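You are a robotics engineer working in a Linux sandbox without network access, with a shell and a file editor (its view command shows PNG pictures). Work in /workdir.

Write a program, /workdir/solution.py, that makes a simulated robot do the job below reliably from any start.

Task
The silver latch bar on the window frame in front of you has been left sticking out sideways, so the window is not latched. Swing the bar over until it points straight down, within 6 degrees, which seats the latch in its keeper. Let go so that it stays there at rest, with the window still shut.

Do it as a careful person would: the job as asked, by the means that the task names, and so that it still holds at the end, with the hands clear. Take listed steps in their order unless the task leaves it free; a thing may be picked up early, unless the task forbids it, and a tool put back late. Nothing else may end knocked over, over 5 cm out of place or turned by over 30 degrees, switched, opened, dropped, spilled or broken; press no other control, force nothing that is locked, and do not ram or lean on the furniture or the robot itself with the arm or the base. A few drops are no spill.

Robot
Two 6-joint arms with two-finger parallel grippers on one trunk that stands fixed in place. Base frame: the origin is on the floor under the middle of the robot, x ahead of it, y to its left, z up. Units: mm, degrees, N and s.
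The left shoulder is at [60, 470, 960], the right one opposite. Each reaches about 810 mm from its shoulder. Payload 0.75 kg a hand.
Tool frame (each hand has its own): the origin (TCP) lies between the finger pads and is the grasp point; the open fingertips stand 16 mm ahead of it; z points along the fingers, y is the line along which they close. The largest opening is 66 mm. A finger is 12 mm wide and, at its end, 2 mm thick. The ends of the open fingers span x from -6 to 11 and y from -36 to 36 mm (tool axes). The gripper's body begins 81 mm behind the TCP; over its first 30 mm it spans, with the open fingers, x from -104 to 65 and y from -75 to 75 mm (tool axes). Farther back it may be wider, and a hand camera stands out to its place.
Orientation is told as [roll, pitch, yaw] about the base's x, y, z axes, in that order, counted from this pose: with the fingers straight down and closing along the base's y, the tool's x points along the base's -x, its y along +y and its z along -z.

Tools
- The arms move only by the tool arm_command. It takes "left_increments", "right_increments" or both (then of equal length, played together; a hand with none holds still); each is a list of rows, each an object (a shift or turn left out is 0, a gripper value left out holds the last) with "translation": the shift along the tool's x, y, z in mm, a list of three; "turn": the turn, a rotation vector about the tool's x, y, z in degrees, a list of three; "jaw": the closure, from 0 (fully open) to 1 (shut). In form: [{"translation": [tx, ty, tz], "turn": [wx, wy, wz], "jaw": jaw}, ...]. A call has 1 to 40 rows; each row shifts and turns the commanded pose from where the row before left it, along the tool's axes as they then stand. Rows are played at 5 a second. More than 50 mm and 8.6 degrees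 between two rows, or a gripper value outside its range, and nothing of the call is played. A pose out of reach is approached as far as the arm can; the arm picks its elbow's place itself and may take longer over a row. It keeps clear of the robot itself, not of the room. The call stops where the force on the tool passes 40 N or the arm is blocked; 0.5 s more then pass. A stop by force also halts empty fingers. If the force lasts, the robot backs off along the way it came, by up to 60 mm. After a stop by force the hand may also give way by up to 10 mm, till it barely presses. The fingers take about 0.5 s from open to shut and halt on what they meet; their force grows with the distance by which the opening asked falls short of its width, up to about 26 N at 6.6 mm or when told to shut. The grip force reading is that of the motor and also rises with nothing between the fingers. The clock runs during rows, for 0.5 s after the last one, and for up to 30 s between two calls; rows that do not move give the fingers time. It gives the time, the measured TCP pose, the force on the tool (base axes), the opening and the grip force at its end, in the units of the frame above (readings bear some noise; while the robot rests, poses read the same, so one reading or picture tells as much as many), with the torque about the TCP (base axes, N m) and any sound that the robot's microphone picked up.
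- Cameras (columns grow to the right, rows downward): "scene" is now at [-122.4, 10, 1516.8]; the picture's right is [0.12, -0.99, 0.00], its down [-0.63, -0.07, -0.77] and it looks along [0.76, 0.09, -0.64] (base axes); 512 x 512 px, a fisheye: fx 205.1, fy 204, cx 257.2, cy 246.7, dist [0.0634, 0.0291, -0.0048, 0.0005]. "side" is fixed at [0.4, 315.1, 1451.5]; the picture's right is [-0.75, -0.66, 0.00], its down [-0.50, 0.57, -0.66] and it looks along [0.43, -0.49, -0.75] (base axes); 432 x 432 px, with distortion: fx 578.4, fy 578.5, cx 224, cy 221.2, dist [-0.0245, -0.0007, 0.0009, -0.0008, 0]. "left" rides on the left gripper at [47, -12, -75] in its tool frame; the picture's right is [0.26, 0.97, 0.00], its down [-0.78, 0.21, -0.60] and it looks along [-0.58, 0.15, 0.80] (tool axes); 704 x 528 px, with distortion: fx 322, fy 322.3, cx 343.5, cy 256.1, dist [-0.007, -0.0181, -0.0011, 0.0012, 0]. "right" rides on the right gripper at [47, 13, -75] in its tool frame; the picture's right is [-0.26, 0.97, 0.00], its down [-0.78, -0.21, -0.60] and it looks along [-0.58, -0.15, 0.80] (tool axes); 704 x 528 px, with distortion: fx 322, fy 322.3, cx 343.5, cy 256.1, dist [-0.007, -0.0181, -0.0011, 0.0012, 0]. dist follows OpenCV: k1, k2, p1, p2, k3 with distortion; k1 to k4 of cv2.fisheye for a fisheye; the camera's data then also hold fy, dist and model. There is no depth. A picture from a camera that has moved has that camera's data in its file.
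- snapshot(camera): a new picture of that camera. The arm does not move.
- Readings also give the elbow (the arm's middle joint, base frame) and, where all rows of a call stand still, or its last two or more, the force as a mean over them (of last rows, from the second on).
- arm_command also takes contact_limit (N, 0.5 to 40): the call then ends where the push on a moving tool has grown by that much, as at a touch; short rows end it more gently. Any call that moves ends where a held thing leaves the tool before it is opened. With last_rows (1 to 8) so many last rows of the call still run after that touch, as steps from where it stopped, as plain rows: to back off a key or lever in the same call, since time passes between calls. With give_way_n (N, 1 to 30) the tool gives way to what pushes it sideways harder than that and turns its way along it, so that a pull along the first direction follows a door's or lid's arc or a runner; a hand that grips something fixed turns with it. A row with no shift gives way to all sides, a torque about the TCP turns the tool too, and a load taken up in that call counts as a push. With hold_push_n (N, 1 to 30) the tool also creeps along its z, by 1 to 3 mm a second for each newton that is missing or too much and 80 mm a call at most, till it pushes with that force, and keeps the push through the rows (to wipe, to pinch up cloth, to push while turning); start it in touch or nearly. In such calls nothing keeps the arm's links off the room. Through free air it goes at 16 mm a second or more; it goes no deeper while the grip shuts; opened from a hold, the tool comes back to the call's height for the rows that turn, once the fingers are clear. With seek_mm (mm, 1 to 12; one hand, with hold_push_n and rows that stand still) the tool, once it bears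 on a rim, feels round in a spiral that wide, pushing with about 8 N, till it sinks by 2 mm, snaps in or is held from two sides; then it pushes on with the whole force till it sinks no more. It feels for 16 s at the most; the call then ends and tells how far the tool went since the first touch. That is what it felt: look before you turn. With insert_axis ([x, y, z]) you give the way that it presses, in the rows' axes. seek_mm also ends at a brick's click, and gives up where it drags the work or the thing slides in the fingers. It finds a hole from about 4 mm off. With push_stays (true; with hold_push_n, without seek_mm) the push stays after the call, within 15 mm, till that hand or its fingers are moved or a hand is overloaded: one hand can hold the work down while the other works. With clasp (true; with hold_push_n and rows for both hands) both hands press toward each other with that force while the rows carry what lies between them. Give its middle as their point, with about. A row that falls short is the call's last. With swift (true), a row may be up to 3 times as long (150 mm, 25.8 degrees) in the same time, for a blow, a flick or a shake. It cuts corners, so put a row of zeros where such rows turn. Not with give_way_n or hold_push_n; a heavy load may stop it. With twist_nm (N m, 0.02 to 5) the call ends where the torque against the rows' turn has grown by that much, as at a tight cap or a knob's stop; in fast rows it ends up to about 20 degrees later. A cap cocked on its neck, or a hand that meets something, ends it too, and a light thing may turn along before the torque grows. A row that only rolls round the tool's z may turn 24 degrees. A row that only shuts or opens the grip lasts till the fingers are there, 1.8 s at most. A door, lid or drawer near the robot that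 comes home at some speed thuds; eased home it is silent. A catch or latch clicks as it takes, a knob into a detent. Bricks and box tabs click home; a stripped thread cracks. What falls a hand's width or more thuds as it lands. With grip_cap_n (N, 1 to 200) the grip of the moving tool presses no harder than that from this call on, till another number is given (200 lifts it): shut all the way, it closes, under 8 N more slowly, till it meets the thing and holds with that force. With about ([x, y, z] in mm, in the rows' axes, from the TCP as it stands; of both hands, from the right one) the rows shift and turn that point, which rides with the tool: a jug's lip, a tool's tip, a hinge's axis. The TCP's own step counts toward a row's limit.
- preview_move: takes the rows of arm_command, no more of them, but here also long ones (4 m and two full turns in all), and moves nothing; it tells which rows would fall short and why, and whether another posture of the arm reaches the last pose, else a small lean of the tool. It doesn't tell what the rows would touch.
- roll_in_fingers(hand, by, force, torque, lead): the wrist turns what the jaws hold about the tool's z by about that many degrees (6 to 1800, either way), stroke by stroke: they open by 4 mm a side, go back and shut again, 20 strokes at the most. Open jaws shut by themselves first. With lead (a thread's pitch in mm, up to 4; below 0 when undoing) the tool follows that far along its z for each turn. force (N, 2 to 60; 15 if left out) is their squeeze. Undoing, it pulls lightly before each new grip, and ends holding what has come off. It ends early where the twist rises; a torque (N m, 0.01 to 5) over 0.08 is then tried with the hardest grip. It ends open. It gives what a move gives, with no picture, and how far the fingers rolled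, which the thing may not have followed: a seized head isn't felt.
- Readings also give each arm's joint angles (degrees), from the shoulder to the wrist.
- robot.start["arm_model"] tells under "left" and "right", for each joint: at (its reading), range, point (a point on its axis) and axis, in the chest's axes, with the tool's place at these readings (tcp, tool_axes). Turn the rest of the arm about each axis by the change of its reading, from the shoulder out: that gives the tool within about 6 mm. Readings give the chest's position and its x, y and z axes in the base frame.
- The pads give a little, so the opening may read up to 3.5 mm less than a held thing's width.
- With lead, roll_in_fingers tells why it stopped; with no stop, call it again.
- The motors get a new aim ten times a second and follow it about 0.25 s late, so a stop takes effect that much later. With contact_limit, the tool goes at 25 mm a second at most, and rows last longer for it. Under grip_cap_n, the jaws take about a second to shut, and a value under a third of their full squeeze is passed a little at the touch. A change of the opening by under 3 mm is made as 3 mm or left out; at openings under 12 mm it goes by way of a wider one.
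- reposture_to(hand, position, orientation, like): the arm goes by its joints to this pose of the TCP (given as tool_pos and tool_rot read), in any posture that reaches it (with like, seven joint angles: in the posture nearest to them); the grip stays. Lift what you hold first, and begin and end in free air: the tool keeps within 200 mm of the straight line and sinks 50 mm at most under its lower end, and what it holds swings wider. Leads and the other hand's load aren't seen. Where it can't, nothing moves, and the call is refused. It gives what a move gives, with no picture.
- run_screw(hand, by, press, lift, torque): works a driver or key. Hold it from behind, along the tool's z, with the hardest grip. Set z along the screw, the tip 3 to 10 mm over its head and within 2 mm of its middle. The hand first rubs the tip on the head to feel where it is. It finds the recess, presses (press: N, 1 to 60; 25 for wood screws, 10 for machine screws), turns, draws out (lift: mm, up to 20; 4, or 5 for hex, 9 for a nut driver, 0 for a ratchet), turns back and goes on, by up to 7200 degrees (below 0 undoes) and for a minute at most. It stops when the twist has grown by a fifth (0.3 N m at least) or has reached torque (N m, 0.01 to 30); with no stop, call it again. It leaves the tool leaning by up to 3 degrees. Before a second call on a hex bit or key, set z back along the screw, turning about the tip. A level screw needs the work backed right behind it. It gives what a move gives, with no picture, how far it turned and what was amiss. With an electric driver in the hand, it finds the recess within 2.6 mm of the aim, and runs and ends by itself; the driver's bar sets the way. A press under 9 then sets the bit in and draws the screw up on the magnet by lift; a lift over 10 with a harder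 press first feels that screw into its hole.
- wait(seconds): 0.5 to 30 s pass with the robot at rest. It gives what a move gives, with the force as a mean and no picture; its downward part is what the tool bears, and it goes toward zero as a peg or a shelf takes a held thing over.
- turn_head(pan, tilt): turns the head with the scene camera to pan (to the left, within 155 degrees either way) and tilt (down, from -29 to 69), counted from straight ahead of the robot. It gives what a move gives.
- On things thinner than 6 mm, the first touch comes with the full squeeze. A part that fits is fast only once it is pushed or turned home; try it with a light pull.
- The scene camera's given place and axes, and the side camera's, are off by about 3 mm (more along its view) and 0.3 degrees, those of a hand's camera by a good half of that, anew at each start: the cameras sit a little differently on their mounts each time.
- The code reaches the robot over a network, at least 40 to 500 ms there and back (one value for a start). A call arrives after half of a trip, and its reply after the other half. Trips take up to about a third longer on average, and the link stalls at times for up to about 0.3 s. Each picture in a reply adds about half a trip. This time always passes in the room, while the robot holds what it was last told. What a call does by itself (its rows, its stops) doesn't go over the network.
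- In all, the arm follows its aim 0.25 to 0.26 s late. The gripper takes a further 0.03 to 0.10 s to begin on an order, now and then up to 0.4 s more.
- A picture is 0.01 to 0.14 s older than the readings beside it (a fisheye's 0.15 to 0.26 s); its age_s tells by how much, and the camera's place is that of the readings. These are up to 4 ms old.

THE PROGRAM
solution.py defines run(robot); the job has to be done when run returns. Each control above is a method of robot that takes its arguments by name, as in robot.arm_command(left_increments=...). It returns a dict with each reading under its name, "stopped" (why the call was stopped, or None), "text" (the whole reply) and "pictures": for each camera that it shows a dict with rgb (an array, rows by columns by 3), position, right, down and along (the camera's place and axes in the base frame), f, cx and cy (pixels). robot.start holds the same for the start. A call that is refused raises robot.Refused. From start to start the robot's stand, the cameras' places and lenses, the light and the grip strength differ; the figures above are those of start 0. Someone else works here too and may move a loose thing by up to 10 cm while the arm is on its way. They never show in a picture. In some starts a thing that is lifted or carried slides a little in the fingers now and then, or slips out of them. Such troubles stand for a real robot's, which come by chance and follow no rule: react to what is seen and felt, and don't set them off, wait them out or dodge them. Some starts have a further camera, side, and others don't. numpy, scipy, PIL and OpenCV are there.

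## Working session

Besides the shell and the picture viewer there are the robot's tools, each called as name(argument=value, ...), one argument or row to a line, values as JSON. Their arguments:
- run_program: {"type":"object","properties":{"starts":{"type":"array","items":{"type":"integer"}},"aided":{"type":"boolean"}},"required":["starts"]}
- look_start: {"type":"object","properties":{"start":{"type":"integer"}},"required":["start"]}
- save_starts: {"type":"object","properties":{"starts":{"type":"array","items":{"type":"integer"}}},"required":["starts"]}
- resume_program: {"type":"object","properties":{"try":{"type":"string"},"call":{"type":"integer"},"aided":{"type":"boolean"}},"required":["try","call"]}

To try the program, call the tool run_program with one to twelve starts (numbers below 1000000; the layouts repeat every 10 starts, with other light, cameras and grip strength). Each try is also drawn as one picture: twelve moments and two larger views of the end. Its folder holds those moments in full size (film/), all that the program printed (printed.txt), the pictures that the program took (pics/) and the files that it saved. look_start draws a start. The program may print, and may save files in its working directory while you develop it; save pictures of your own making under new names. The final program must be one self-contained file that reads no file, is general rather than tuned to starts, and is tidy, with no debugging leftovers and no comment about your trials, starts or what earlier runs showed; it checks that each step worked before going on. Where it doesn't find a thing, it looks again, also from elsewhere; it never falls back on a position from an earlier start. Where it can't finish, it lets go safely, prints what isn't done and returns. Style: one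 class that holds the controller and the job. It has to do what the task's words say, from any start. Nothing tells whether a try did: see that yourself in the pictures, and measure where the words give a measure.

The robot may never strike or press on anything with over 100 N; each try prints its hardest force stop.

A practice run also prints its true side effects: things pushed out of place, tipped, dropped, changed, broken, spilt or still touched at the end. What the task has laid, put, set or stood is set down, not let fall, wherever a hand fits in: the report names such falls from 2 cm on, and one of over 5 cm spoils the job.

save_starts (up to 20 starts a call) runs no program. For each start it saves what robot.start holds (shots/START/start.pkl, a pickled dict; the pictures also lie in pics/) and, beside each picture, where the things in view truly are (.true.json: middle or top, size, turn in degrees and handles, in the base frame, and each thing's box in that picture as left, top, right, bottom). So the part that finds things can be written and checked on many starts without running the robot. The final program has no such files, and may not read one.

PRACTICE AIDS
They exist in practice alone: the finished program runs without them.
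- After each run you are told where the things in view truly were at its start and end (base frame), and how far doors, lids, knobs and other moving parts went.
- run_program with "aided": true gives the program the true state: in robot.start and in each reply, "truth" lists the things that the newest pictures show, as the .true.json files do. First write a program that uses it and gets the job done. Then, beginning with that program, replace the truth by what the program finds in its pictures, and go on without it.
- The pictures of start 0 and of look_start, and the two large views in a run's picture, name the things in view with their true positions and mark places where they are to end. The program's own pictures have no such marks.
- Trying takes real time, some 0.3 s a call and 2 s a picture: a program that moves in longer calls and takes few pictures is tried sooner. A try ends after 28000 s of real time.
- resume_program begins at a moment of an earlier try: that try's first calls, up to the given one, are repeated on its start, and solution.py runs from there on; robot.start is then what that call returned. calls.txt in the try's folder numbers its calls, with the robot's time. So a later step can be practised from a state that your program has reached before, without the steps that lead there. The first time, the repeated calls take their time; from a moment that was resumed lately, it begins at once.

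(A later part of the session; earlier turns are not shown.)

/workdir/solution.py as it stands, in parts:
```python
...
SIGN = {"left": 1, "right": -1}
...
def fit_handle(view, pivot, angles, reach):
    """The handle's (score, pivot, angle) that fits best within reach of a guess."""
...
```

```bash
cd /workdir && sed -n 400,713p solution.py; awk 'length>120{print FILENAME": "FNR": "length}' solution.py; python3 -m pyflakes solution.py 2>&1 | head
```

```text
        self.call(self.robot.reposture_to, hand, goal,
                  {"hand": hand, "position": position.tolist(), "orientation": angles.tolist(), "like": joint_angles})
        self.check_arrival(hand, goal)

    def set_gap(self, hand, gap, around=0.0):
        """Open or close the fingers to this gap, or onto a thing of the width given as around."""
        self.gripping = around > gap
        rows = [{"jaw": 1 - gap / FULL_OPENING}] * 3
        for _ in range(3):
            self.call(self.robot.arm_command, hand, self.aim[hand], {f"{hand}_increments": rows})
            if abs(self.reading[f"{hand}_finger_gap"] - max(gap, around)) < 3.5:
                return
        raise Trouble(f"the {hand} fingers do not come to an opening of {max(gap, around):.0f} mm")

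    def strain(self, load):
        """Aim the working hand so far from where it is that it bears on what it holds with this force."""
        position, axes = self.pose(self.hand)
        shift, turn = self.compliance(position)
        self.move(self.hand, (position + shift @ load, turn_matrix(turn @ load) @ axes), 8)

    def jacobian(self, hand, point):
        """How a point of the hand shifts and turns for each radian of each joint."""
        model = self.robot.start["arm_model"][hand]
        turned, moved = np.eye(3), np.array(self.reading["chest position"], float)
        shifts, spins = [], []
        for axis, on_axis, was, now in zip(np.array(model["axis"]), np.array(model["point"]), model["at"],
                                           self.reading[f"{hand}_joint angles"]):
            spins.append(turned @ axis)
            shifts.append(np.cross(spins[-1], point - turned @ on_axis - moved))
            joint = turn_matrix(axis * np.radians(now - was))
            turned, moved = turned @ joint, moved + turned @ (on_axis - joint @ on_axis)
        return np.array(shifts).T, np.array(spins).T

    def compliance(self, point):
        """How far a point of the working hand shifts (mm) and turns (rad) for each newton on it."""
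        shifts, spins = self.jacobian(self.hand, point)
        joint_turns = shifts.T / 1000 / JOINT_STIFFNESS[:, None]
        return shifts @ joint_turns, spins @ joint_turns

    def calibrate(self, hand, error):
        """Fit the joints' offsets to this attitude error and to all earlier ones."""
        self.levellings[hand].append((self.jacobian(hand, np.zeros(3))[1], error))
        spins, errors = (np.array(part) for part in zip(*self.levellings[hand]))
        weights = np.full(len(errors), 1 / np.radians(0.2))
        for _ in range(10):
            matrix = np.vstack([*(spins * weights[:, None, None]), np.diag(1 / JOINT_DOUBT)])
            wanted = np.append(errors * weights[:, None], np.zeros(7))
            self.offsets[hand] = np.linalg.lstsq(matrix, wanted, rcond=None)[0]
            weights = 1 / np.hypot(np.radians(0.2), np.linalg.norm(spins @ self.offsets[hand] - errors, axis=1))

    def correction(self, hand):
        """The turn about the wrist from the hand's reading to its true attitude."""
        return turn_matrix(self.jacobian(hand, np.zeros(3))[1] @ self.offsets[hand])

    # ---- where the working hand and the bar meet

    def hand_axes(self, angle, more_lean=0.0):
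        """The hand's true attitude for a bar at this angle, with the fingers closing across the bar."""
        sign = SIGN[self.hand]
        lean = np.interp(sign * angle, (0, 90), LEAN) + more_lean
        fingers = np.sin(np.radians(TILT)) * AHEAD + np.cos(np.radians(TILT)) * bar_direction(-sign * lean)
        closing = unit(np.cross(fingers, bar_direction(angle)))
        return np.column_stack([np.cross(closing, fingers), closing, fingers])

    def seat(self, angle):
        """Where the bar's centre line passes the fingertips' middle, in tool axes, when it bears on both."""
        toward_bar = unit(np.cross(bar_direction(angle) @ self.hand_axes(angle), [0, 1, 0]))
        half_tip = (FINGERTIP[2] - FINGERTIP[1]) / 2
        depth = np.sqrt(np.polyval(BAR_RADIUS, PUSH_RADIUS / BAR_LENGTH) ** 2 - (NOTCH_GAP / 2) ** 2)
        middle = (FINGERTIP[1] + half_tip) * [1, 0, 1] + (0 if self.tip_shift is None else self.tip_shift)
        return middle + (depth + abs(half_tip @ toward_bar)) * toward_bar

    def seat_now(self, angle):
        position, axes = self.pose(self.hand)
        return position + axes @ WRIST + self.correction(self.hand) @ axes @ (self.seat(angle) - WRIST)

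    def push_point(self, angle):
        return bar_axis(self.pivot, angle, PUSH_RADIUS / BAR_LENGTH)

    def seat_pose(self, angle, offset, turn=(0, 0, 0)):
        """The pose, as the arm reads it, that puts the seat so far off its place on the bar."""
        true_axes = turn_matrix(turn) @ self.hand_axes(angle)
        axes = self.correction(self.hand).T @ true_axes
        return self.push_point(angle) + offset - true_axes @ (self.seat(angle) - WRIST) - axes @ WRIST, axes

    def onward(self, angle):
        """The way in which the bar's end moves toward straight down."""
        return bar_direction(angle - 90 * SIGN[self.hand])

    def way_out(self, angle):
        """Back along the fingers, but parallel to the window: the gap before it is narrow."""
        return -unit(self.hand_axes(angle)[:, 2] * [0, 1, 1])

    def lookout_pose(self, hand, yaw, height):
        """Fingers down over the robot's own mounting plate, the camera toward the window."""
        return np.array([190.0, 190.0 * SIGN[hand], height]), tool_axes([0, 0, -yaw * SIGN[hand]])

    def entry_pose(self):
        """Over the gap before the window, clear of the bar."""
        sideways = 90 * SIGN[self.hand]
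        return self.seat_pose(sideways, 130 * self.way_out(sideways))

    def staging_pose(self):
        """Clear of the window, with the wrist bent as it is for the push."""
        sign = SIGN[self.hand]
        x, y, z = self.pivot
        position = np.array([min(240.0, x - 120), sign * max(130.0, sign * y + 150), max(915.0, z + 145)])
        return position, self.hand_axes(90 * sign, 10)

    def watch_pose(self, aside):
        """The other hand's camera in front of the handle, where the bar shows against the plain sash."""
        sign = SIGN[self.watcher]
        x, y, z = self.watched_pivot
        return np.array([min(200.0, x - 160), y + sign * aside, max(950.0, z + 180)]), tool_axes([0, 0, -15 * sign])

    # ---- seeing

    def look(self, hand, level=True):
        """A view from the hand's camera, with the camera where it truly is; with level, it improves the calibration."""
        view = make_view(self.robot.snapshot(camera=hand)["pictures"][hand])
        position, axes = self.pose(hand)
        self.finger_views[hand].append(dict(view, eye=(view["eye"] - position) @ axes, axes=view["axes"] @ axes))
        error = attitude_error(view) if level else None
        if error is not None:
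            self.calibrate(hand, error)
        wrist, turn = position + axes @ WRIST, self.correction(hand)
        return dict(view, eye=wrist + turn @ (view["eye"] - wrist), axes=view["axes"] @ turn.T)

    def find_handle(self):
        """Look with both hands, from one place after another, until their views agree."""
        seen = {hand: [] for hand in SIGN}
        for yaw, height in ((60, 960), (45, 990), (72, 930), (55, 1120), (25, 960), (30, 1200)):
            for hand in SIGN:
                lookout = self.lookout_pose(hand, yaw, height)
                self.travel(hand, lookout)
                view = self.look(hand)
                if self.levellings[hand]:
                    seen[hand].append(dict(view, guesses=search_handle(view), lookout=lookout))
            for views in product(*[reversed(views[-3:]) for views in seen.values()]):
                fits = cross_fits(views)
                if fits:
                    pivots = {hand: fit[1] for hand, fit in zip(SIGN, fits)}
                    self.angle = 90.0 * np.sign(fits[0][2])
                    self.hand, self.watcher = ("left", "right") if self.angle > 0 else ("right", "left")
                    self.pivot, self.watched_pivot = pivots[self.hand], pivots[self.watcher]
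                    self.watcher_home = dict(zip(SIGN, views))[self.watcher]["lookout"]
                    return
        raise Trouble("no sideways handle was found")

    def sight_handle(self):
        """Measure the pivot again on the way in, until three views from there agree."""
        sideways, places, agreed = 90 * SIGN[self.hand], [], 0
        for standoff, back in ((140, 60), (105, 38), (75, 22), (120, 50), (160, 40), (95, 15), (90, 30)):
            position, axes = self.seat_pose(sideways, standoff * self.way_out(sideways) - back * AHEAD)
            self.travel(self.hand, (position - self.lag, axes))
            self.lag = np.clip(self.pose(self.hand)[0] - self.aim[self.hand][0], -6, 6)
            score, place, _ = fit_handle(self.look(self.hand), self.pivot, [self.angle], 10 if agreed else 32)
            if score > FAIR_MATCH:
                if any(np.linalg.norm(other - place) < 5 for other in places):
                    self.pivot, agreed = place, agreed + 1
                places.append(place)
            if agreed == 2:
                self.tip_shift = fingertip_shift(self.finger_views[self.hand])
                return
        raise Trouble("the handle could not be seen well from close by")

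    def measure_angle(self):
        """Look at the bar from the front, until two views show the same angle."""
        seen, agreed = [], []
        for aside in (35, 10, -10, 60, 20):
            self.travel(self.watcher, self.watch_pose(aside))
            view = self.look(self.watcher, level=False)  # from the front, the window's lines hardly show the pitch
            score, place, angle = fit_handle(view, self.watched_pivot, SIGN[self.hand] * np.arange(0, 91, 3), 18)
            if score > FAIR_MATCH:
                agreed = [(angle + other) / 2 for other in seen if abs(angle - other) < 2]
                seen.append(angle)
            if agreed:
                break
        self.travel(self.watcher, self.watcher_home)
        if not agreed:
            raise Trouble("the bar's angle could not be seen, so the window may not be latched")
        self.angle = float(np.mean(agreed))

    def check_sash(self):
        """With the sash still shut, the handle shows where it did in the first look."""
        view = self.look(self.watcher, level=False)
        score, place, _ = fit_handle(view, self.watched_pivot, [self.angle], 18)
        sight = unit(place - view["eye"])
        across = AHEAD - (AHEAD @ sight) * sight
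        ajar = (self.watched_pivot - place) @ across / (across @ across)
        if ajar > 8:
            raise Trouble("the bar points down, but the window does not look shut")

    # ---- the job

    def enter(self):
        """Go to the gap before the window; on the first way there, find the handle exactly."""
        if self.tip_shift is None:
            self.sight_handle()
        else:
            self.travel(self.hand, self.entry_pose())

    def line_up(self):
        """Bring the notch between the fingertips to just short of the bar."""
        self.set_gap(self.hand, NOTCH_GAP)
        back = -self.onward(self.angle)
        for standoff in (38, 22, 13, 11, 9, 7, 6):
            position, axes = self.seat_pose(self.angle, back * standoff)
            self.travel(self.hand, (position - self.lag, axes), 20 if standoff > 30 else 8)
            miss = self.seat_now(self.angle) - self.push_point(self.angle) - back * standoff
            self.lag = np.clip(self.lag + miss, -20, 20)
            if standoff < 20 and abs(miss[0]) < 1.0:
                return
        if abs(miss[0]) > 3:
            raise Trouble("the fingertips could not be lined up with the bar")

    def bear(self, goal, radius, onward_force, shutting_force, step):
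        """Aim the notch at a place on the bar's circle, and beyond it by what the arm yields to these forces."""
        sign = SIGN[self.hand]
        angle = sign * max(goal, 0)
        shift, turn = self.compliance(self.seat_now(angle))
        load = onward_force * self.onward(sign * goal) + shutting_force * AHEAD
        offset = radius * bar_direction(sign * goal) - PUSH_RADIUS * bar_direction(angle) + shift @ load - self.lag
        return self.move(self.hand, self.seat_pose(angle, offset, turn @ load), step)

    def feel_bar(self, near):
        """The degrees still to go and the radius at which the notch bears, from the arm's readings."""
        sign = SIGN[self.hand]
        centre = (self.push_point(0) + self.push_point(180)) / 2
        aside, side, up = self.seat_now(sign * max(near, 0)) - centre
        to_go = sign * np.degrees(np.arctan2(side, -up))
        self.angle = sign * np.clip(to_go, 0, 90)
        if abs(aside) > 7:
            self.pivot = self.pivot - 4 * np.sign(aside) * AHEAD
            raise Trouble("the bar slipped out of the fingertips")
        self.pivot = self.pivot + 0.3 * aside * AHEAD  # the bar guides the notch, and so shows where it truly is
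        return to_go, np.clip(np.hypot(side, up), PUSH_RADIUS - 5, PUSH_RADIUS + 3)

    def push(self):
        """Push the bar round in short steps, harder where it falls behind; tell whether it got to its stop.

        A part of the push goes toward the window: the latch only enters its keeper while the sash is fully shut.
        """
        to_go, radius, force, stalls, ran = abs(self.angle), PUSH_RADIUS, 0.0, 0, True
        for count in range(40):
            before, goal = to_go, to_go - (3 if count == 0 else np.clip(to_go / 3, 1.5, 9))
            shutting = 0.15 * force + (np.interp(goal, *SHUTTING_FORCE) if count else 0)
            ran = self.bear(goal, radius, force, shutting, 1.5 if goal < 8 and ran else 5)
            to_go, radius = self.feel_bar(goal)
            stalls = stalls + 1 if before - to_go < 0.6 else 0
            if to_go < GOOD_ANGLE and (not ran or to_go < -6 or stalls >= (2 if to_go > 1 else 1)):
                return True
            if stalls >= (6 if ran else 1):
                break
            if ran:
                onward = self.onward(self.angle)
                yielding = onward @ self.compliance(self.seat_now(self.angle))[0] @ onward
                force = np.clip(force + 0.7 * np.radians(to_go - goal) * radius / yielding, 0, MAX_PUSH)
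        return to_go < 2 * GOOD_ANGLE

    def free_latch(self):
        """The latch butts against its keeper: grip the bar, turn it back a little and press the sash shut."""
        hand, back = self.hand, -self.onward(self.angle)
        self.strain(np.zeros(3))
        self.set_gap(hand, GRIP_GAP)
        position, axes = self.pose(hand)
        self.travel(hand, (position + 28 * axes[:, 2], axes), 8)
        self.set_gap(hand, 0, around=14)
        gripped = self.pose(hand)[0]
        for force in (16, 22, 28, 32, 36):
            self.strain(force * back)
            if (self.pose(hand)[0] - gripped) @ back > 4:
                break
        for force in (8, 14, 0):
            self.strain(force * AHEAD)
        self.pivot = self.pivot + (self.pose(hand)[0] - gripped) * AHEAD

    def withdraw(self):
        """Let go, leave along the window, get clear of it and open the fingers."""
        position, axes = self.pose(self.hand)
        self.move(self.hand, (position, axes), 8)
        if self.gripping:
            self.set_gap(self.hand, GRIP_GAP)
        self.move(self.hand, (position + 50 * self.way_out(self.angle), axes), 10)
        self.travel(self.hand, self.entry_pose())
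        self.travel(self.hand, self.staging_pose())
        self.set_gap(self.hand, FULL_OPENING)

    def run(self):
        try:
            self.find_handle()
            self.reposture(self.hand, self.staging_pose(), PUSH_POSTURE)
            for _ in range(4):
                try:
                    self.enter()
                    self.line_up()
                    if not self.push():
                        print("The bar is held up short of its stop; easing it back.")
                        self.free_latch()
                except Trouble as trouble:
                    print("Backing off:", trouble)
                self.withdraw()
                self.measure_angle()
                if abs(self.angle) < GOOD_ANGLE:
                    self.check_sash()
                    print(f"Latched: the bar stands {abs(self.angle):.1f} degrees from straight down.")
                    return
            print(f"Not done: the bar still stands {abs(self.angle):.0f} degrees from straight down.")
        except Trouble as trouble:
            print("Not done:", trouble)


def run(robot):
    WindowLatcher(robot).run()
python3.13: No module named pyflakes
```

```bash
cd /workdir && python3 - <<'E'
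s=open('solution.py').read()
def rep(a,b):
    global s
    assert s.count(a)==1,(a,s.count(a))
    s=s.replace(a,b)
rep("score, place, angle = fit_handle(view, self.watched_pivot, SIGN[self.hand] * np.arange(0, 91, 3), 18)",
    "score, _, angle = fit_handle(view, self.watched_pivot, SIGN[self.hand] * np.arange(0, 91, 3), 18)")
rep("score, place, _ = fit_handle(view, self.watched_pivot, [self.angle], 18)",
    "_, place, _ = fit_handle(view, self.watched_pivot, [self.angle], 18)")
rep('''"""A view from the hand's camera, with the camera where it truly is; with level, it improves the calibration."""''',
    '''"""A view from the hand's camera where it truly is; with level, it also improves the calibration."""''')
rep("for force in (16, 22, 28, 32, 36):","for force in (16, 22, 28, 32, 34):")
open('solution.py','w').write(s)
E
cp solution.py dev/final_v1.py
python3 - <<'E'
import ast,sys
src=open('/workdir/solution.py').read()
t=ast.parse(src)
print(max(len(l) for l in src.splitlines()))
# unused names check
import re
for n in ast.walk(t):
    if isinstance(n,ast.FunctionDef):
        stores={x.id for x in ast.walk(n) if isinstance(x,ast.Name) and isinstance(x.ctx,ast.Store)}
        loads={x.id for x in ast.walk(n) if isinstance(x,ast.Name) and isinstance(x.ctx,ast.Load)}
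        args={a.arg for a in n.args.args}
        u=(stores|args)-loads-{'_','self'}
        if u: print(n.name,u)
        if len(re.findall(r'\b'+n.name+r'\b',src))<2: print('unused fn',n.name)
for n in t.body:
    if isinstance(n,ast.Assign):
        for x in ast.walk(n.targets[0]):
            if isinstance(x,ast.Name) and len(re.findall(r'\b'+x.id+r'\b',src))<2: print('unused const',x.id)
E
grep -n "open(\|truth\|note\|pickle\|imwrite" solution.py
```

```text
118
unused fn __init__
```

run_program(
  starts=[33,34,35,36,37,38,39,40,41,42,43,44],
)

```text
start 33: the program ran to its end; ended at 77 s after 44 calls; force stops 1, the hardest at 40 N; side effects: none; picture: runs/021_start33/film.png
truly, at the start (base frame, mm): left window handle middle [379.0, -33.0, 768.0], turned to 90.0 degrees (shut 0.0, open 90.0); left window sash middle [455.0, 370.0, 1165.0], turned to 0.0 degrees (shut 0.0, open 80.0)
truly, at the end (base frame, mm): left window handle middle [379.0, -75.0, 727.0], turned to -0.0 degrees (shut 0.0, open 90.0); left window sash middle [455.0, 370.0, 1165.0], turned to 0.0 degrees (shut 0.0, open 80.0)
truly, parts that move: left window handle turns from 0 (shut) to 90 (open) degrees: 90 at the start, -0 to 90 on the way, -0 at the end; left window sash turns from 0 (shut) to 80 (open) degrees: 0 at the start, 0 to 0 on the way, 0 at the end
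Latched: the bar stands 0.2 degrees from straight down.

start 34: the program ran to its end; ended at 77 s after 44 calls; force stops 1, the hardest at 40 N; side effects: none; picture: runs/021_start34/film.png
truly, at the start (base frame, mm): left window handle middle [329.0, 17.0, 768.0], turned to 90.0 degrees (shut 0.0, open 90.0); left window sash middle [405.0, 420.0, 1165.0], turned to 0.0 degrees (shut 0.0, open 80.0)
truly, at the end (base frame, mm): left window handle middle [329.0, -25.0, 727.0], turned to -0.0 degrees (shut 0.0, open 90.0); left window sash middle [405.0, 420.0, 1165.0], turned to 0.0 degrees (shut 0.0, open 80.0)
truly, parts that move: left window handle turns from 0 (shut) to 90 (open) degrees: 90 at the start, -0 to 90 on the way, -0 at the end; left window sash turns from 0 (shut) to 80 (open) degrees: 0 at the start, 0 to 0 on the way, 0 at the end
Latched: the bar stands 0.4 degrees from straight down.

start 35: the program ran to its end; ended at 68 s after 41 calls; force stops 1, the hardest at 40 N; side effects: none; picture: runs/021_start35/film.png
truly, at the start (base frame, mm): left window handle middle [329.0, -33.0, 768.0], turned to 90.0 degrees (shut 0.0, open 90.0); left window sash middle [405.0, 370.0, 1165.0], turned to 0.0 degrees (shut 0.0, open 80.0)
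truly, at the end (base frame, mm): left window handle middle [329.0, -75.0, 727.0], turned to 0.0 degrees (shut 0.0, open 90.0); left window sash middle [405.0, 370.0, 1165.0], turned to 0.0 degrees (shut 0.0, open 80.0)
truly, parts that move: left window handle turns from 0 (shut) to 90 (open) degrees: 90 at the start, -0 to 90 on the way, 0 at the end; left window sash turns from 0 (shut) to 80 (open) degrees: 0 at the start, 0 to 0 on the way, 0 at the end
Latched: the bar stands 0.6 degrees from straight down.

start 36: the program ran to its end; ended at 74 s after 45 calls; force stops 1, the hardest at 40 N; side effects: none; picture: runs/021_start36/film.png
truly, at the start (base frame, mm): left window handle middle [379.0, -33.0, 768.0], turned to 90.0 degrees (shut 0.0, open 90.0); left window sash middle [455.0, 370.0, 1165.0], turned to 0.0 degrees (shut 0.0, open 80.0)
truly, at the end (base frame, mm): left window handle middle [379.0, -75.0, 727.0], turned to -0.0 degrees (shut 0.0, open 90.0); left window sash middle [455.0, 370.0, 1165.0], turned to 0.0 degrees (shut 0.0, open 80.0)
truly, parts that move: left window handle turns from 0 (shut) to 90 (open) degrees: 90 at the start, -0 to 90 on the way, -0 at the end; left window sash turns from 0 (shut) to 80 (open) degrees: 0 at the start, 0 to 0 on the way, 0 at the end
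Latched: the bar stands 0.5 degrees from straight down.

start 37: the program ran to its end; ended at 66 s after 42 calls; force stops 1, the hardest at 40 N; side effects: none; picture: runs/021_start37/film.png
truly, at the start (base frame, mm): left window handle middle [329.0, 17.0, 768.0], turned to 90.0 degrees (shut 0.0, open 90.0); left window sash middle [405.0, 420.0, 1165.0], turned to 0.0 degrees (shut 0.0, open 80.0)
truly, at the end (base frame, mm): left window handle middle [329.0, -25.0, 727.0], turned to -0.0 degrees (shut 0.0, open 90.0); left window sash middle [405.0, 420.0, 1165.0], turned to 0.0 degrees (shut 0.0, open 80.0)
truly, parts that move: left window handle turns from 0 (shut) to 90 (open) degrees: 90 at the start, -0 to 90 on the way, -0 at the end; left window sash turns from 0 (shut) to 80 (open) degrees: 0 at the start, 0 to 0 on the way, 0 at the end
Latched: the bar stands 0.2 degrees from straight down.

start 38: the program ran to its end; ended at 84 s after 42 calls; force stops 1, the hardest at 40 N; side effects: none; picture: runs/021_start38/film.png
truly, at the start (base frame, mm): left window handle middle [329.0, -33.0, 768.0], turned to 90.0 degrees (shut 0.0, open 90.0); left window sash middle [405.0, 370.0, 1165.0], turned to 0.0 degrees (shut 0.0, open 80.0)
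truly, at the end (base frame, mm): left window handle middle [329.0, -75.0, 727.0], turned to -0.0 degrees (shut 0.0, open 90.0); left window sash middle [405.0, 370.0, 1165.0], turned to 0.0 degrees (shut 0.0, open 80.0)
truly, parts that move: left window handle turns from 0 (shut) to 90 (open) degrees: 90 at the start, -0 to 90 on the way, -0 at the end; left window sash turns from 0 (shut) to 80 (open) degrees: 0 at the start, 0 to 0 on the way, 0 at the end
Latched: the bar stands 0.2 degrees from straight down.

start 39: the program ran to its end; ended at 65 s after 41 calls; force stops 1, the hardest at 40 N; side effects: none; picture: runs/021_start39/film.png
truly, at the start (base frame, mm): left window handle middle [379.0, -33.0, 768.0], turned to 90.0 degrees (shut 0.0, open 90.0); left window sash middle [455.0, 370.0, 1165.0], turned to 0.0 degrees (shut 0.0, open 80.0)
truly, at the end (base frame, mm): left window handle middle [379.0, -75.0, 727.0], turned to -0.0 degrees (shut 0.0, open 90.0); left window sash middle [455.0, 370.0, 1165.0], turned to 0.0 degrees (shut 0.0, open 80.0)
truly, parts that move: left window handle turns from 0 (shut) to 90 (open) degrees: 90 at the start, -0 to 90 on the way, -0 at the end; left window sash turns from 0 (shut) to 80 (open) degrees: 0 at the start, 0 to 0 on the way, 0 at the end
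Latched: the bar stands 0.5 degrees from straight down.

start 40: the program ran to its end; ended at 61 s after 40 calls; force stops 1, the hardest at 40 N; side effects: none; picture: runs/021_start40/film.png
truly, at the start (base frame, mm): left window handle middle [379.0, -33.0, 768.0], turned to 90.0 degrees (shut 0.0, open 90.0); left window sash middle [455.0, 370.0, 1165.0], turned to -0.0 degrees (shut 0.0, open 80.0)
truly, at the end (base frame, mm): left window handle middle [379.0, -75.0, 727.0], turned to -0.0 degrees (shut 0.0, open 90.0); left window sash middle [455.0, 370.0, 1165.0], turned to 0.0 degrees (shut 0.0, open 80.0)
truly, parts that move: left window handle turns from 0 (shut) to 90 (open) degrees: 90 at the start, -0 to 90 on the way, -0 at the end; left window sash turns from 0 (shut) to 80 (open) degrees: -0 at the start, -0 to -0 on the way, 0 at the end
Latched: the bar stands 0.1 degrees from straight down.

start 41: the program ran to its end; ended at 78 s after 42 calls; force stops 1, the hardest at 40 N; side effects: none; picture: runs/021_start41/film.png
truly, at the start (base frame, mm): left window handle middle [329.0, 17.0, 768.0], turned to 90.0 degrees (shut 0.0, open 90.0); left window sash middle [405.0, 420.0, 1165.0], turned to 0.0 degrees (shut 0.0, open 80.0)
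truly, at the end (base frame, mm): left window handle middle [329.0, -25.0, 727.0], turned to -0.0 degrees (shut 0.0, open 90.0); left window sash middle [405.0, 420.0, 1165.0], turned to 0.0 degrees (shut 0.0, open 80.0)
truly, parts that move: left window handle turns from 0 (shut) to 90 (open) degrees: 90 at the start, -0 to 90 on the way, -0 at the end; left window sash turns from 0 (shut) to 80 (open) degrees: 0 at the start, 0 to 0 on the way, 0 at the end
Latched: the bar stands 0.5 degrees from straight down.

start 42: the program ran to its end; ended at 85 s after 46 calls; force stops 0; side effects: none; picture: runs/021_start42/film.png
truly, at the start (base frame, mm): left window handle middle [329.0, -33.0, 768.0], turned to 90.0 degrees (shut 0.0, open 90.0); left window sash middle [405.0, 370.0, 1165.0], turned to 0.0 degrees (shut 0.0, open 80.0)
truly, at the end (base frame, mm): left window handle middle [329.0, -75.0, 727.0], turned to 0.0 degrees (shut 0.0, open 90.0); left window sash middle [405.0, 370.0, 1165.0], turned to 0.0 degrees (shut 0.0, open 80.0)
truly, parts that move: left window handle turns from 0 (shut) to 90 (open) degrees: 90 at the start, -0 to 90 on the way, 0 at the end; left window sash turns from 0 (shut) to 80 (open) degrees: 0 at the start, 0 to 0 on the way, 0 at the end
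Latched: the bar stands 0.1 degrees from straight down.

start 43: the program ran to its end; ended at 72 s after 46 calls; force stops 1, the hardest at 40 N; side effects: none; picture: runs/021_start43/film.png
truly, at the start (base frame, mm): left window handle middle [379.0, -33.0, 768.0], turned to 90.0 degrees (shut 0.0, open 90.0); left window sash middle [455.0, 370.0, 1165.0], turned to 0.0 degrees (shut 0.0, open 80.0)
truly, at the end (base frame, mm): left window handle middle [379.0, -75.0, 727.0], turned to -0.0 degrees (shut 0.0, open 90.0); left window sash middle [455.0, 370.0, 1165.0], turned to 0.0 degrees (shut 0.0, open 80.0)
truly, parts that move: left window handle turns from 0 (shut) to 90 (open) degrees: 90 at the start, -0 to 90 on the way, -0 at the end; left window sash turns from 0 (shut) to 80 (open) degrees: 0 at the start, 0 to 0 on the way, 0 at the end
Latched: the bar stands 0.4 degrees from straight down.

start 44: the program ran to its end; ended at 69 s after 44 calls; force stops 1, the hardest at 40 N; side effects: none; picture: runs/021_start44/film.png
truly, at the start (base frame, mm): left window handle middle [329.0, 17.0, 768.0], turned to 90.0 degrees (shut 0.0, open 90.0); left window sash middle [405.0, 420.0, 1165.0], turned to 0.0 degrees (shut 0.0, open 80.0)
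truly, at the end (base frame, mm): left window handle middle [329.0, -25.0, 727.0], turned to 0.0 degrees (shut 0.0, open 90.0); left window sash middle [405.0, 420.0, 1165.0], turned to 0.0 degrees (shut 0.0, open 80.0)
truly, parts that move: left window handle turns from 0 (shut) to 90 (open) degrees: 90 at the start, -0 to 90 on the way, 0 at the end; left window sash turns from 0 (shut) to 80 (open) degrees: 0 at the start, 0 to 0 on the way, 0 at the end
Latched: the bar stands 0.7 degrees from straight down.
```

View /workdir/runs/021_start38/film.png

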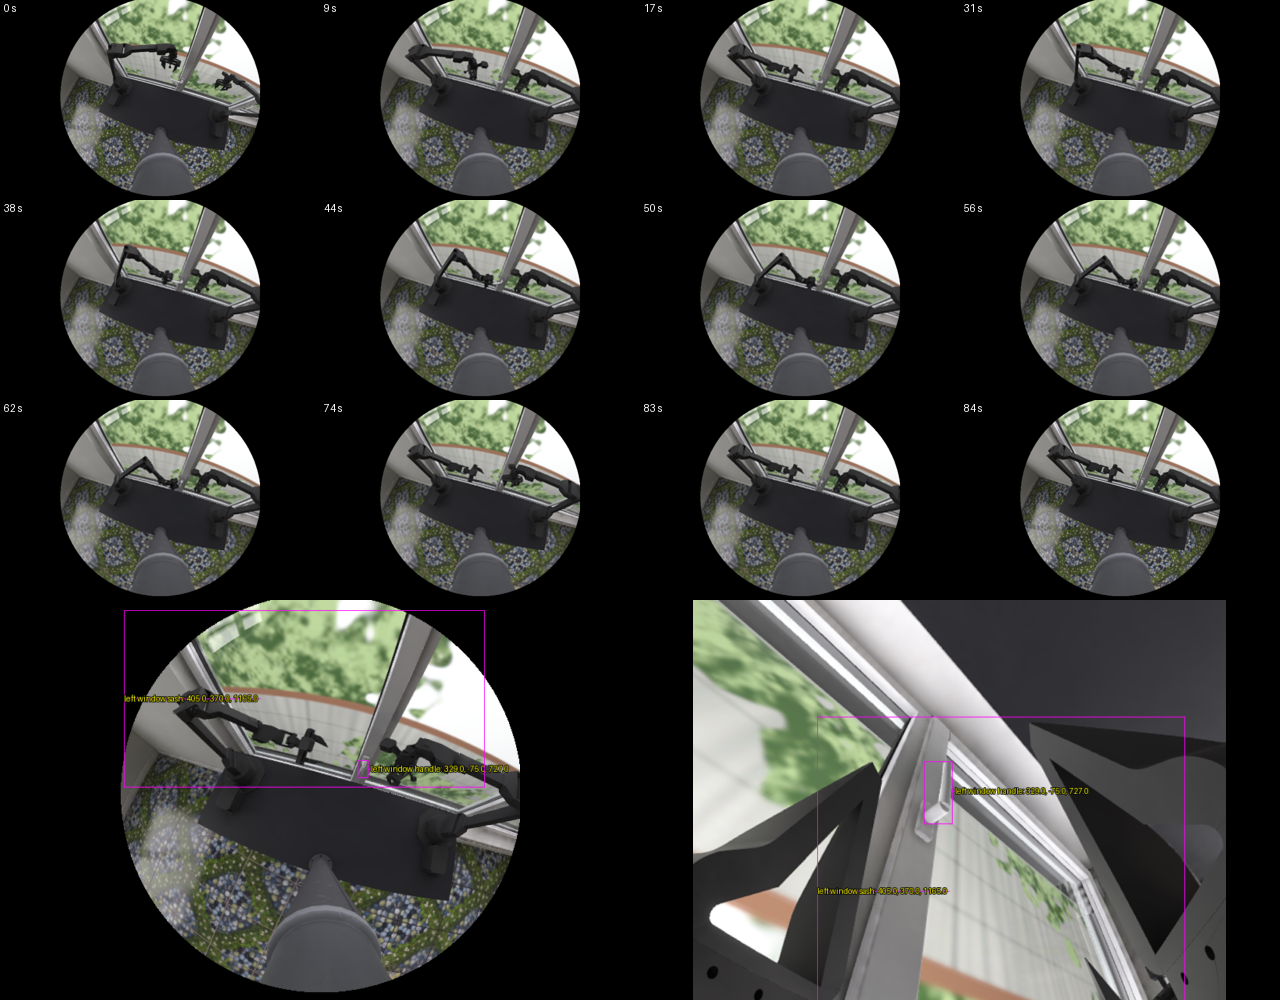

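run_program(
  starts=[1050,27311,90412,133773,248164,371905,455026,519347,602788,777139,864201,999992],
)

```text
start 1050: the program ran to its end; ended at 78 s after 42 calls; force stops 1, the hardest at 40 N; side effects: none; picture: runs/022_start1050/film.png
truly, at the start (base frame, mm): left window handle middle [379.0, -33.0, 768.0], turned to 90.0 degrees (shut 0.0, open 90.0); left window sash middle [455.0, 370.0, 1165.0], turned to 0.0 degrees (shut 0.0, open 80.0)
truly, at the end (base frame, mm): left window handle middle [379.0, -75.0, 727.0], turned to -0.0 degrees (shut 0.0, open 90.0); left window sash middle [455.0, 370.0, 1165.0], turned to 0.0 degrees (shut 0.0, open 80.0)
truly, parts that move: left window handle turns from 0 (shut) to 90 (open) degrees: 90 at the start, 0 to 90 on the way, -0 at the end; left window sash turns from 0 (shut) to 80 (open) degrees: 0 at the start, 0 to 0 on the way, 0 at the end
Latched: the bar stands 0.1 degrees from straight down.

start 27311: the program ran to its end; ended at 76 s after 44 calls; force stops 1, the hardest at 40 N; side effects: none; picture: runs/022_start27311/film.png
truly, at the start (base frame, mm): left window handle middle [329.0, 17.0, 768.0], turned to 90.0 degrees (shut 0.0, open 90.0); left window sash middle [405.0, 420.0, 1165.0], turned to 0.0 degrees (shut 0.0, open 80.0)
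truly, at the end (base frame, mm): left window handle middle [329.0, -25.0, 727.0], turned to -0.0 degrees (shut 0.0, open 90.0); left window sash middle [405.0, 420.0, 1165.0], turned to 0.0 degrees (shut 0.0, open 80.0)
truly, parts that move: left window handle turns from 0 (shut) to 90 (open) degrees: 90 at the start, -0 to 90 on the way, -0 at the end; left window sash turns from 0 (shut) to 80 (open) degrees: 0 at the start, 0 to 0 on the way, 0 at the end
Latched: the bar stands 0.6 degrees from straight down.

start 90412: the program ran to its end; ended at 77 s after 44 calls; force stops 1, the hardest at 40 N; side effects: none; picture: runs/022_start90412/film.png
truly, at the start (base frame, mm): left window handle middle [329.0, -33.0, 768.0], turned to 90.0 degrees (shut 0.0, open 90.0); left window sash middle [405.0, 370.0, 1165.0], turned to 0.0 degrees (shut 0.0, open 80.0)
truly, at the end (base frame, mm): left window handle middle [329.0, -75.0, 727.0], turned to -0.0 degrees (shut 0.0, open 90.0); left window sash middle [405.0, 370.0, 1165.0], turned to 0.0 degrees (shut 0.0, open 80.0)
truly, parts that move: left window handle turns from 0 (shut) to 90 (open) degrees: 90 at the start, -0 to 90 on the way, -0 at the end; left window sash turns from 0 (shut) to 80 (open) degrees: 0 at the start, 0 to 0 on the way, 0 at the end
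Latched: the bar stands 0.1 degrees from straight down.

start 133773: the program ran to its end; ended at 78 s after 45 calls; force stops 1, the hardest at 40 N; side effects: none; picture: runs/022_start133773/film.png
truly, at the start (base frame, mm): left window handle middle [379.0, -33.0, 768.0], turned to 90.0 degrees (shut 0.0, open 90.0); left window sash middle [455.0, 370.0, 1165.0], turned to 0.0 degrees (shut 0.0, open 80.0)
truly, at the end (base frame, mm): left window handle middle [379.0, -75.0, 727.0], turned to -0.0 degrees (shut 0.0, open 90.0); left window sash middle [455.0, 370.0, 1165.0], turned to 0.0 degrees (shut 0.0, open 80.0)
truly, parts that move: left window handle turns from 0 (shut) to 90 (open) degrees: 90 at the start, -0 to 90 on the way, -0 at the end; left window sash turns from 0 (shut) to 80 (open) degrees: 0 at the start, 0 to 0 on the way, 0 at the end
Latched: the bar stands 0.4 degrees from straight down.

start 248164: the program ran to its end; ended at 65 s after 41 calls; force stops 1, the hardest at 40 N; side effects: none; picture: runs/022_start248164/film.png
truly, at the start (base frame, mm): left window handle middle [329.0, 17.0, 768.0], turned to 90.0 degrees (shut 0.0, open 90.0); left window sash middle [405.0, 420.0, 1165.0], turned to 0.0 degrees (shut 0.0, open 80.0)
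truly, at the end (base frame, mm): left window handle middle [329.0, -25.0, 727.0], turned to -0.0 degrees (shut 0.0, open 90.0); left window sash middle [405.0, 420.0, 1165.0], turned to 0.0 degrees (shut 0.0, open 80.0)
truly, parts that move: left window handle turns from 0 (shut) to 90 (open) degrees: 90 at the start, -0 to 90 on the way, -0 at the end; left window sash turns from 0 (shut) to 80 (open) degrees: 0 at the start, 0 to 0 on the way, 0 at the end
Latched: the bar stands 0.6 degrees from straight down.

start 371905: the program ran to its end; ended at 70 s after 43 calls; force stops 1, the hardest at 40 N; side effects: none; picture: runs/022_start371905/film.png
truly, at the start (base frame, mm): left window handle middle [329.0, -33.0, 768.0], turned to 90.0 degrees (shut 0.0, open 90.0); left window sash middle [405.0, 370.0, 1165.0], turned to 0.0 degrees (shut 0.0, open 80.0)
truly, at the end (base frame, mm): left window handle middle [329.0, -75.0, 727.0], turned to -0.0 degrees (shut 0.0, open 90.0); left window sash middle [405.0, 370.0, 1165.0], turned to 0.0 degrees (shut 0.0, open 80.0)
truly, parts that move: left window handle turns from 0 (shut) to 90 (open) degrees: 90 at the start, -0 to 90 on the way, -0 at the end; left window sash turns from 0 (shut) to 80 (open) degrees: 0 at the start, 0 to 0 on the way, 0 at the end
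Latched: the bar stands 0.6 degrees from straight down.

start 455026: the program ran to its end; ended at 153 s after 84 calls; force stops 1, the hardest at 40 N; side effects: none; picture: runs/022_start455026/film.png
truly, at the start (base frame, mm): left window handle middle [379.0, -33.0, 768.0], turned to 90.0 degrees (shut 0.0, open 90.0); left window sash middle [455.0, 370.0, 1165.0], turned to -0.0 degrees (shut 0.0, open 80.0)
truly, at the end (base frame, mm): left window handle middle [379.0, -75.0, 727.0], turned to -0.0 degrees (shut 0.0, open 90.0); left window sash middle [455.0, 370.0, 1165.0], turned to 0.0 degrees (shut 0.0, open 80.0)
truly, parts that move: left window handle turns from 0 (shut) to 90 (open) degrees: 90 at the start, -0 to 90 on the way, -0 at the end; left window sash turns from 0 (shut) to 80 (open) degrees: -0 at the start, -0 to 0.1 on the way, 0 at the end
Backing off: the bar slipped out of the fingertips
Backing off: the bar slipped out of the fingertips
Latched: the bar stands 1.4 degrees from straight down.

start 519347: the program ran to its end; ended at 69 s after 42 calls; force stops 1, the hardest at 40 N; side effects: none; picture: runs/022_start519347/film.png
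truly, at the start (base frame, mm): left window handle middle [329.0, 17.0, 768.0], turned to 90.0 degrees (shut 0.0, open 90.0); left window sash middle [405.0, 420.0, 1165.0], turned to 0.0 degrees (shut 0.0, open 80.0)
truly, at the end (base frame, mm): left window handle middle [329.0, -25.0, 727.0], turned to -0.0 degrees (shut 0.0, open 90.0); left window sash middle [405.0, 420.0, 1165.0], turned to 0.0 degrees (shut 0.0, open 80.0)
truly, parts that move: left window handle turns from 0 (shut) to 90 (open) degrees: 90 at the start, -0 to 90 on the way, -0 at the end; left window sash turns from 0 (shut) to 80 (open) degrees: 0 at the start, 0 to 0 on the way, 0 at the end
Latched: the bar stands 0.7 degrees from straight down.

start 602788: the program ran to its end; ended at 73 s after 41 calls; force stops 1, the hardest at 40 N; side effects: none; picture: runs/022_start602788/film.png
truly, at the start (base frame, mm): left window handle middle [329.0, -33.0, 768.0], turned to 90.0 degrees (shut 0.0, open 90.0); left window sash middle [405.0, 370.0, 1165.0], turned to 0.0 degrees (shut 0.0, open 80.0)
truly, at the end (base frame, mm): left window handle middle [329.0, -75.0, 727.0], turned to -0.0 degrees (shut 0.0, open 90.0); left window sash middle [405.0, 370.0, 1165.0], turned to 0.0 degrees (shut 0.0, open 80.0)
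truly, parts that move: left window handle turns from 0 (shut) to 90 (open) degrees: 90 at the start, -0 to 90 on the way, -0 at the end; left window sash turns from 0 (shut) to 80 (open) degrees: 0 at the start, 0 to 0 on the way, 0 at the end
Latched: the bar stands 0.5 degrees from straight down.

start 777139: the program ran to its end; ended at 68 s after 40 calls; force stops 1, the hardest at 40 N; side effects: none; picture: runs/022_start777139/film.png
truly, at the start (base frame, mm): left window handle middle [379.0, -33.0, 768.0], turned to 90.0 degrees (shut 0.0, open 90.0); left window sash middle [455.0, 370.0, 1165.0], turned to 0.0 degrees (shut 0.0, open 80.0)
truly, at the end (base frame, mm): left window handle middle [379.0, -75.0, 727.0], turned to -0.0 degrees (shut 0.0, open 90.0); left window sash middle [455.0, 370.0, 1165.0], turned to 0.0 degrees (shut 0.0, open 80.0)
truly, parts that move: left window handle turns from 0 (shut) to 90 (open) degrees: 90 at the start, -0 to 90 on the way, -0 at the end; left window sash turns from 0 (shut) to 80 (open) degrees: 0 at the start, 0 to 0 on the way, 0 at the end
Latched: the bar stands 0.8 degrees from straight down.

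start 864201: the program ran to its end; ended at 76 s after 45 calls; force stops 1, the hardest at 40 N; side effects: none; picture: runs/022_start864201/film.png
truly, at the start (base frame, mm): left window handle middle [329.0, 17.0, 768.0], turned to 90.0 degrees (shut 0.0, open 90.0); left window sash middle [405.0, 420.0, 1165.0], turned to 0.0 degrees (shut 0.0, open 80.0)
truly, at the end (base frame, mm): left window handle middle [329.0, -25.0, 727.0], turned to -0.0 degrees (shut 0.0, open 90.0); left window sash middle [405.0, 420.0, 1165.0], turned to -0.0 degrees (shut 0.0, open 80.0)
truly, parts that move: left window handle turns from 0 (shut) to 90 (open) degrees: 90 at the start, -0 to 90 on the way, -0 at the end; left window sash turns from 0 (shut) to 80 (open) degrees: 0 at the start, 0 to 0 on the way, -0 at the end
Latched: the bar stands 1.0 degrees from straight down.

start 999992: the program ran to its end; ended at 75 s after 44 calls; force stops 1, the hardest at 40 N; side effects: none; picture: runs/022_start999992/film.png
truly, at the start (base frame, mm): left window handle middle [329.0, -33.0, 768.0], turned to 90.0 degrees (shut 0.0, open 90.0); left window sash middle [405.0, 370.0, 1165.0], turned to 0.0 degrees (shut 0.0, open 80.0)
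truly, at the end (base frame, mm): left window handle middle [329.0, -75.0, 727.0], turned to 0.0 degrees (shut 0.0, open 90.0); left window sash middle [405.0, 370.0, 1165.0], turned to 0.0 degrees (shut 0.0, open 80.0)
truly, parts that move: left window handle turns from 0 (shut) to 90 (open) degrees: 90 at the start, -0 to 90 on the way, 0 at the end; left window sash turns from 0 (shut) to 80 (open) degrees: 0 at the start, 0 to 0 on the way, 0 at the end
Latched: the bar stands 0.6 degrees from straight down.
```

```bash
cd /workdir/runs/022_start455026 && ls . pics film && cut -c1-260 calls.txt | head -100
```

```text
.:
calls.txt
film
film.png
pics
printed.txt
solution.py

film:
00_0s.png
01_15s.png
02_26s.png
03_38s.png
04_52s.png
05_66s.png
06_80s.png
07_94s.png
08_108s.png
09_121s.png
10_136s.png
11_153s.png

pics:
000_left.json
000_left.png
000_right.json
000_right.png
000_scene.json
000_scene.png
000_side.json
000_side.png
002_left.json
002_left.png
005_right.json
005_right.png
009_left.json
009_left.png
011_left.json
011_left.png
014_left.json
014_left.png
043_right.json
043_right.png
045_right.json
045_right.png
068_right.json
068_right.png
071_right.json
071_right.png
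098_right.json
098_right.png
101_right.json
101_right.png
103_right.json
103_right.png
105_right.json
105_right.png
1 3.3 s arm_command
2 3.6 s snapshot
3 8.5 s arm_command
4 8.8 s snapshot
5 15.1 s reposture_to
6 16.7 s arm_command
7 17.0 s snapshot
8 19.0 s arm_command
9 19.3 s snapshot
10 21.2 s arm_command
11 21.5 s snapshot
12 23.8 s arm_command
13 25.2 s arm_command
14 26.3 s arm_command
15 27.3 s arm_command
16 28.9 s arm_command
17 30.3 s arm_command
18 31.8 s arm_command
19 33.1 s arm_command
20 34.5 s arm_command
21 35.9 s arm_command
22 37.5 s arm_command
23 39.1 s arm_command
24 40.7 s arm_command
25 42.3 s arm_command
26 43.7 s arm_command
27 45.5 s arm_command
28 46.9 s arm_command
29 48.7 s arm_command
30 52.1 s arm_command
31 54.5 s arm_command
32 56.3 s arm_command
33 58.9 s arm_command
34 59.2 s snapshot
35 61.8 s arm_command
36 62.1 s snapshot
37 66.1 s arm_command
38 68.3 s arm_command
39 70.1 s arm_command
40 73.6 s arm_command
41 75.0 s arm_command
42 76.2 s arm_command
43 77.2 s arm_command
44 80.4 s arm_command
45 82.0 s arm_command
46 83.8 s arm_command
47 85.4 s arm_command
48 86.8 s arm_command
49 88.6 s arm_command
50 91.8 s arm_command
51 93.9 s arm_command
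52 95.8 s arm_command
53 98.4 s arm_command
54 98.7 s snapshot
55 101.3 s arm_command
56 101.6 s snapshot
57 105.7 s arm_command
58 107.9 s arm_command
59 109.6 s arm_command
60 113.0 s arm_command
61 114.6 s arm_command
62 115.6 s arm_command
63 116.6 s arm_command
64 119.6 s arm_command
65 121.0 s arm_command
66 122.4 s arm_command
67 123.8 s arm_command
68 125.2 s arm_command
69 126.6 s arm_command
70 127.8 s arm_command
71 129.2 s arm_command
72 130.2 s arm_command
73 132.4 s arm_command
74 135.6 s arm_command
75 137.8 s arm_command
76 139.6 s arm_command
77 142.2 s arm_command
78 142.4 s snapshot
79 144.9 s arm_command
80 145.2 s snapshot
81 147.7 s arm_command
82 148.0 s snapshot
83 152.1 s arm_command
84 152.3 s snapshot
```

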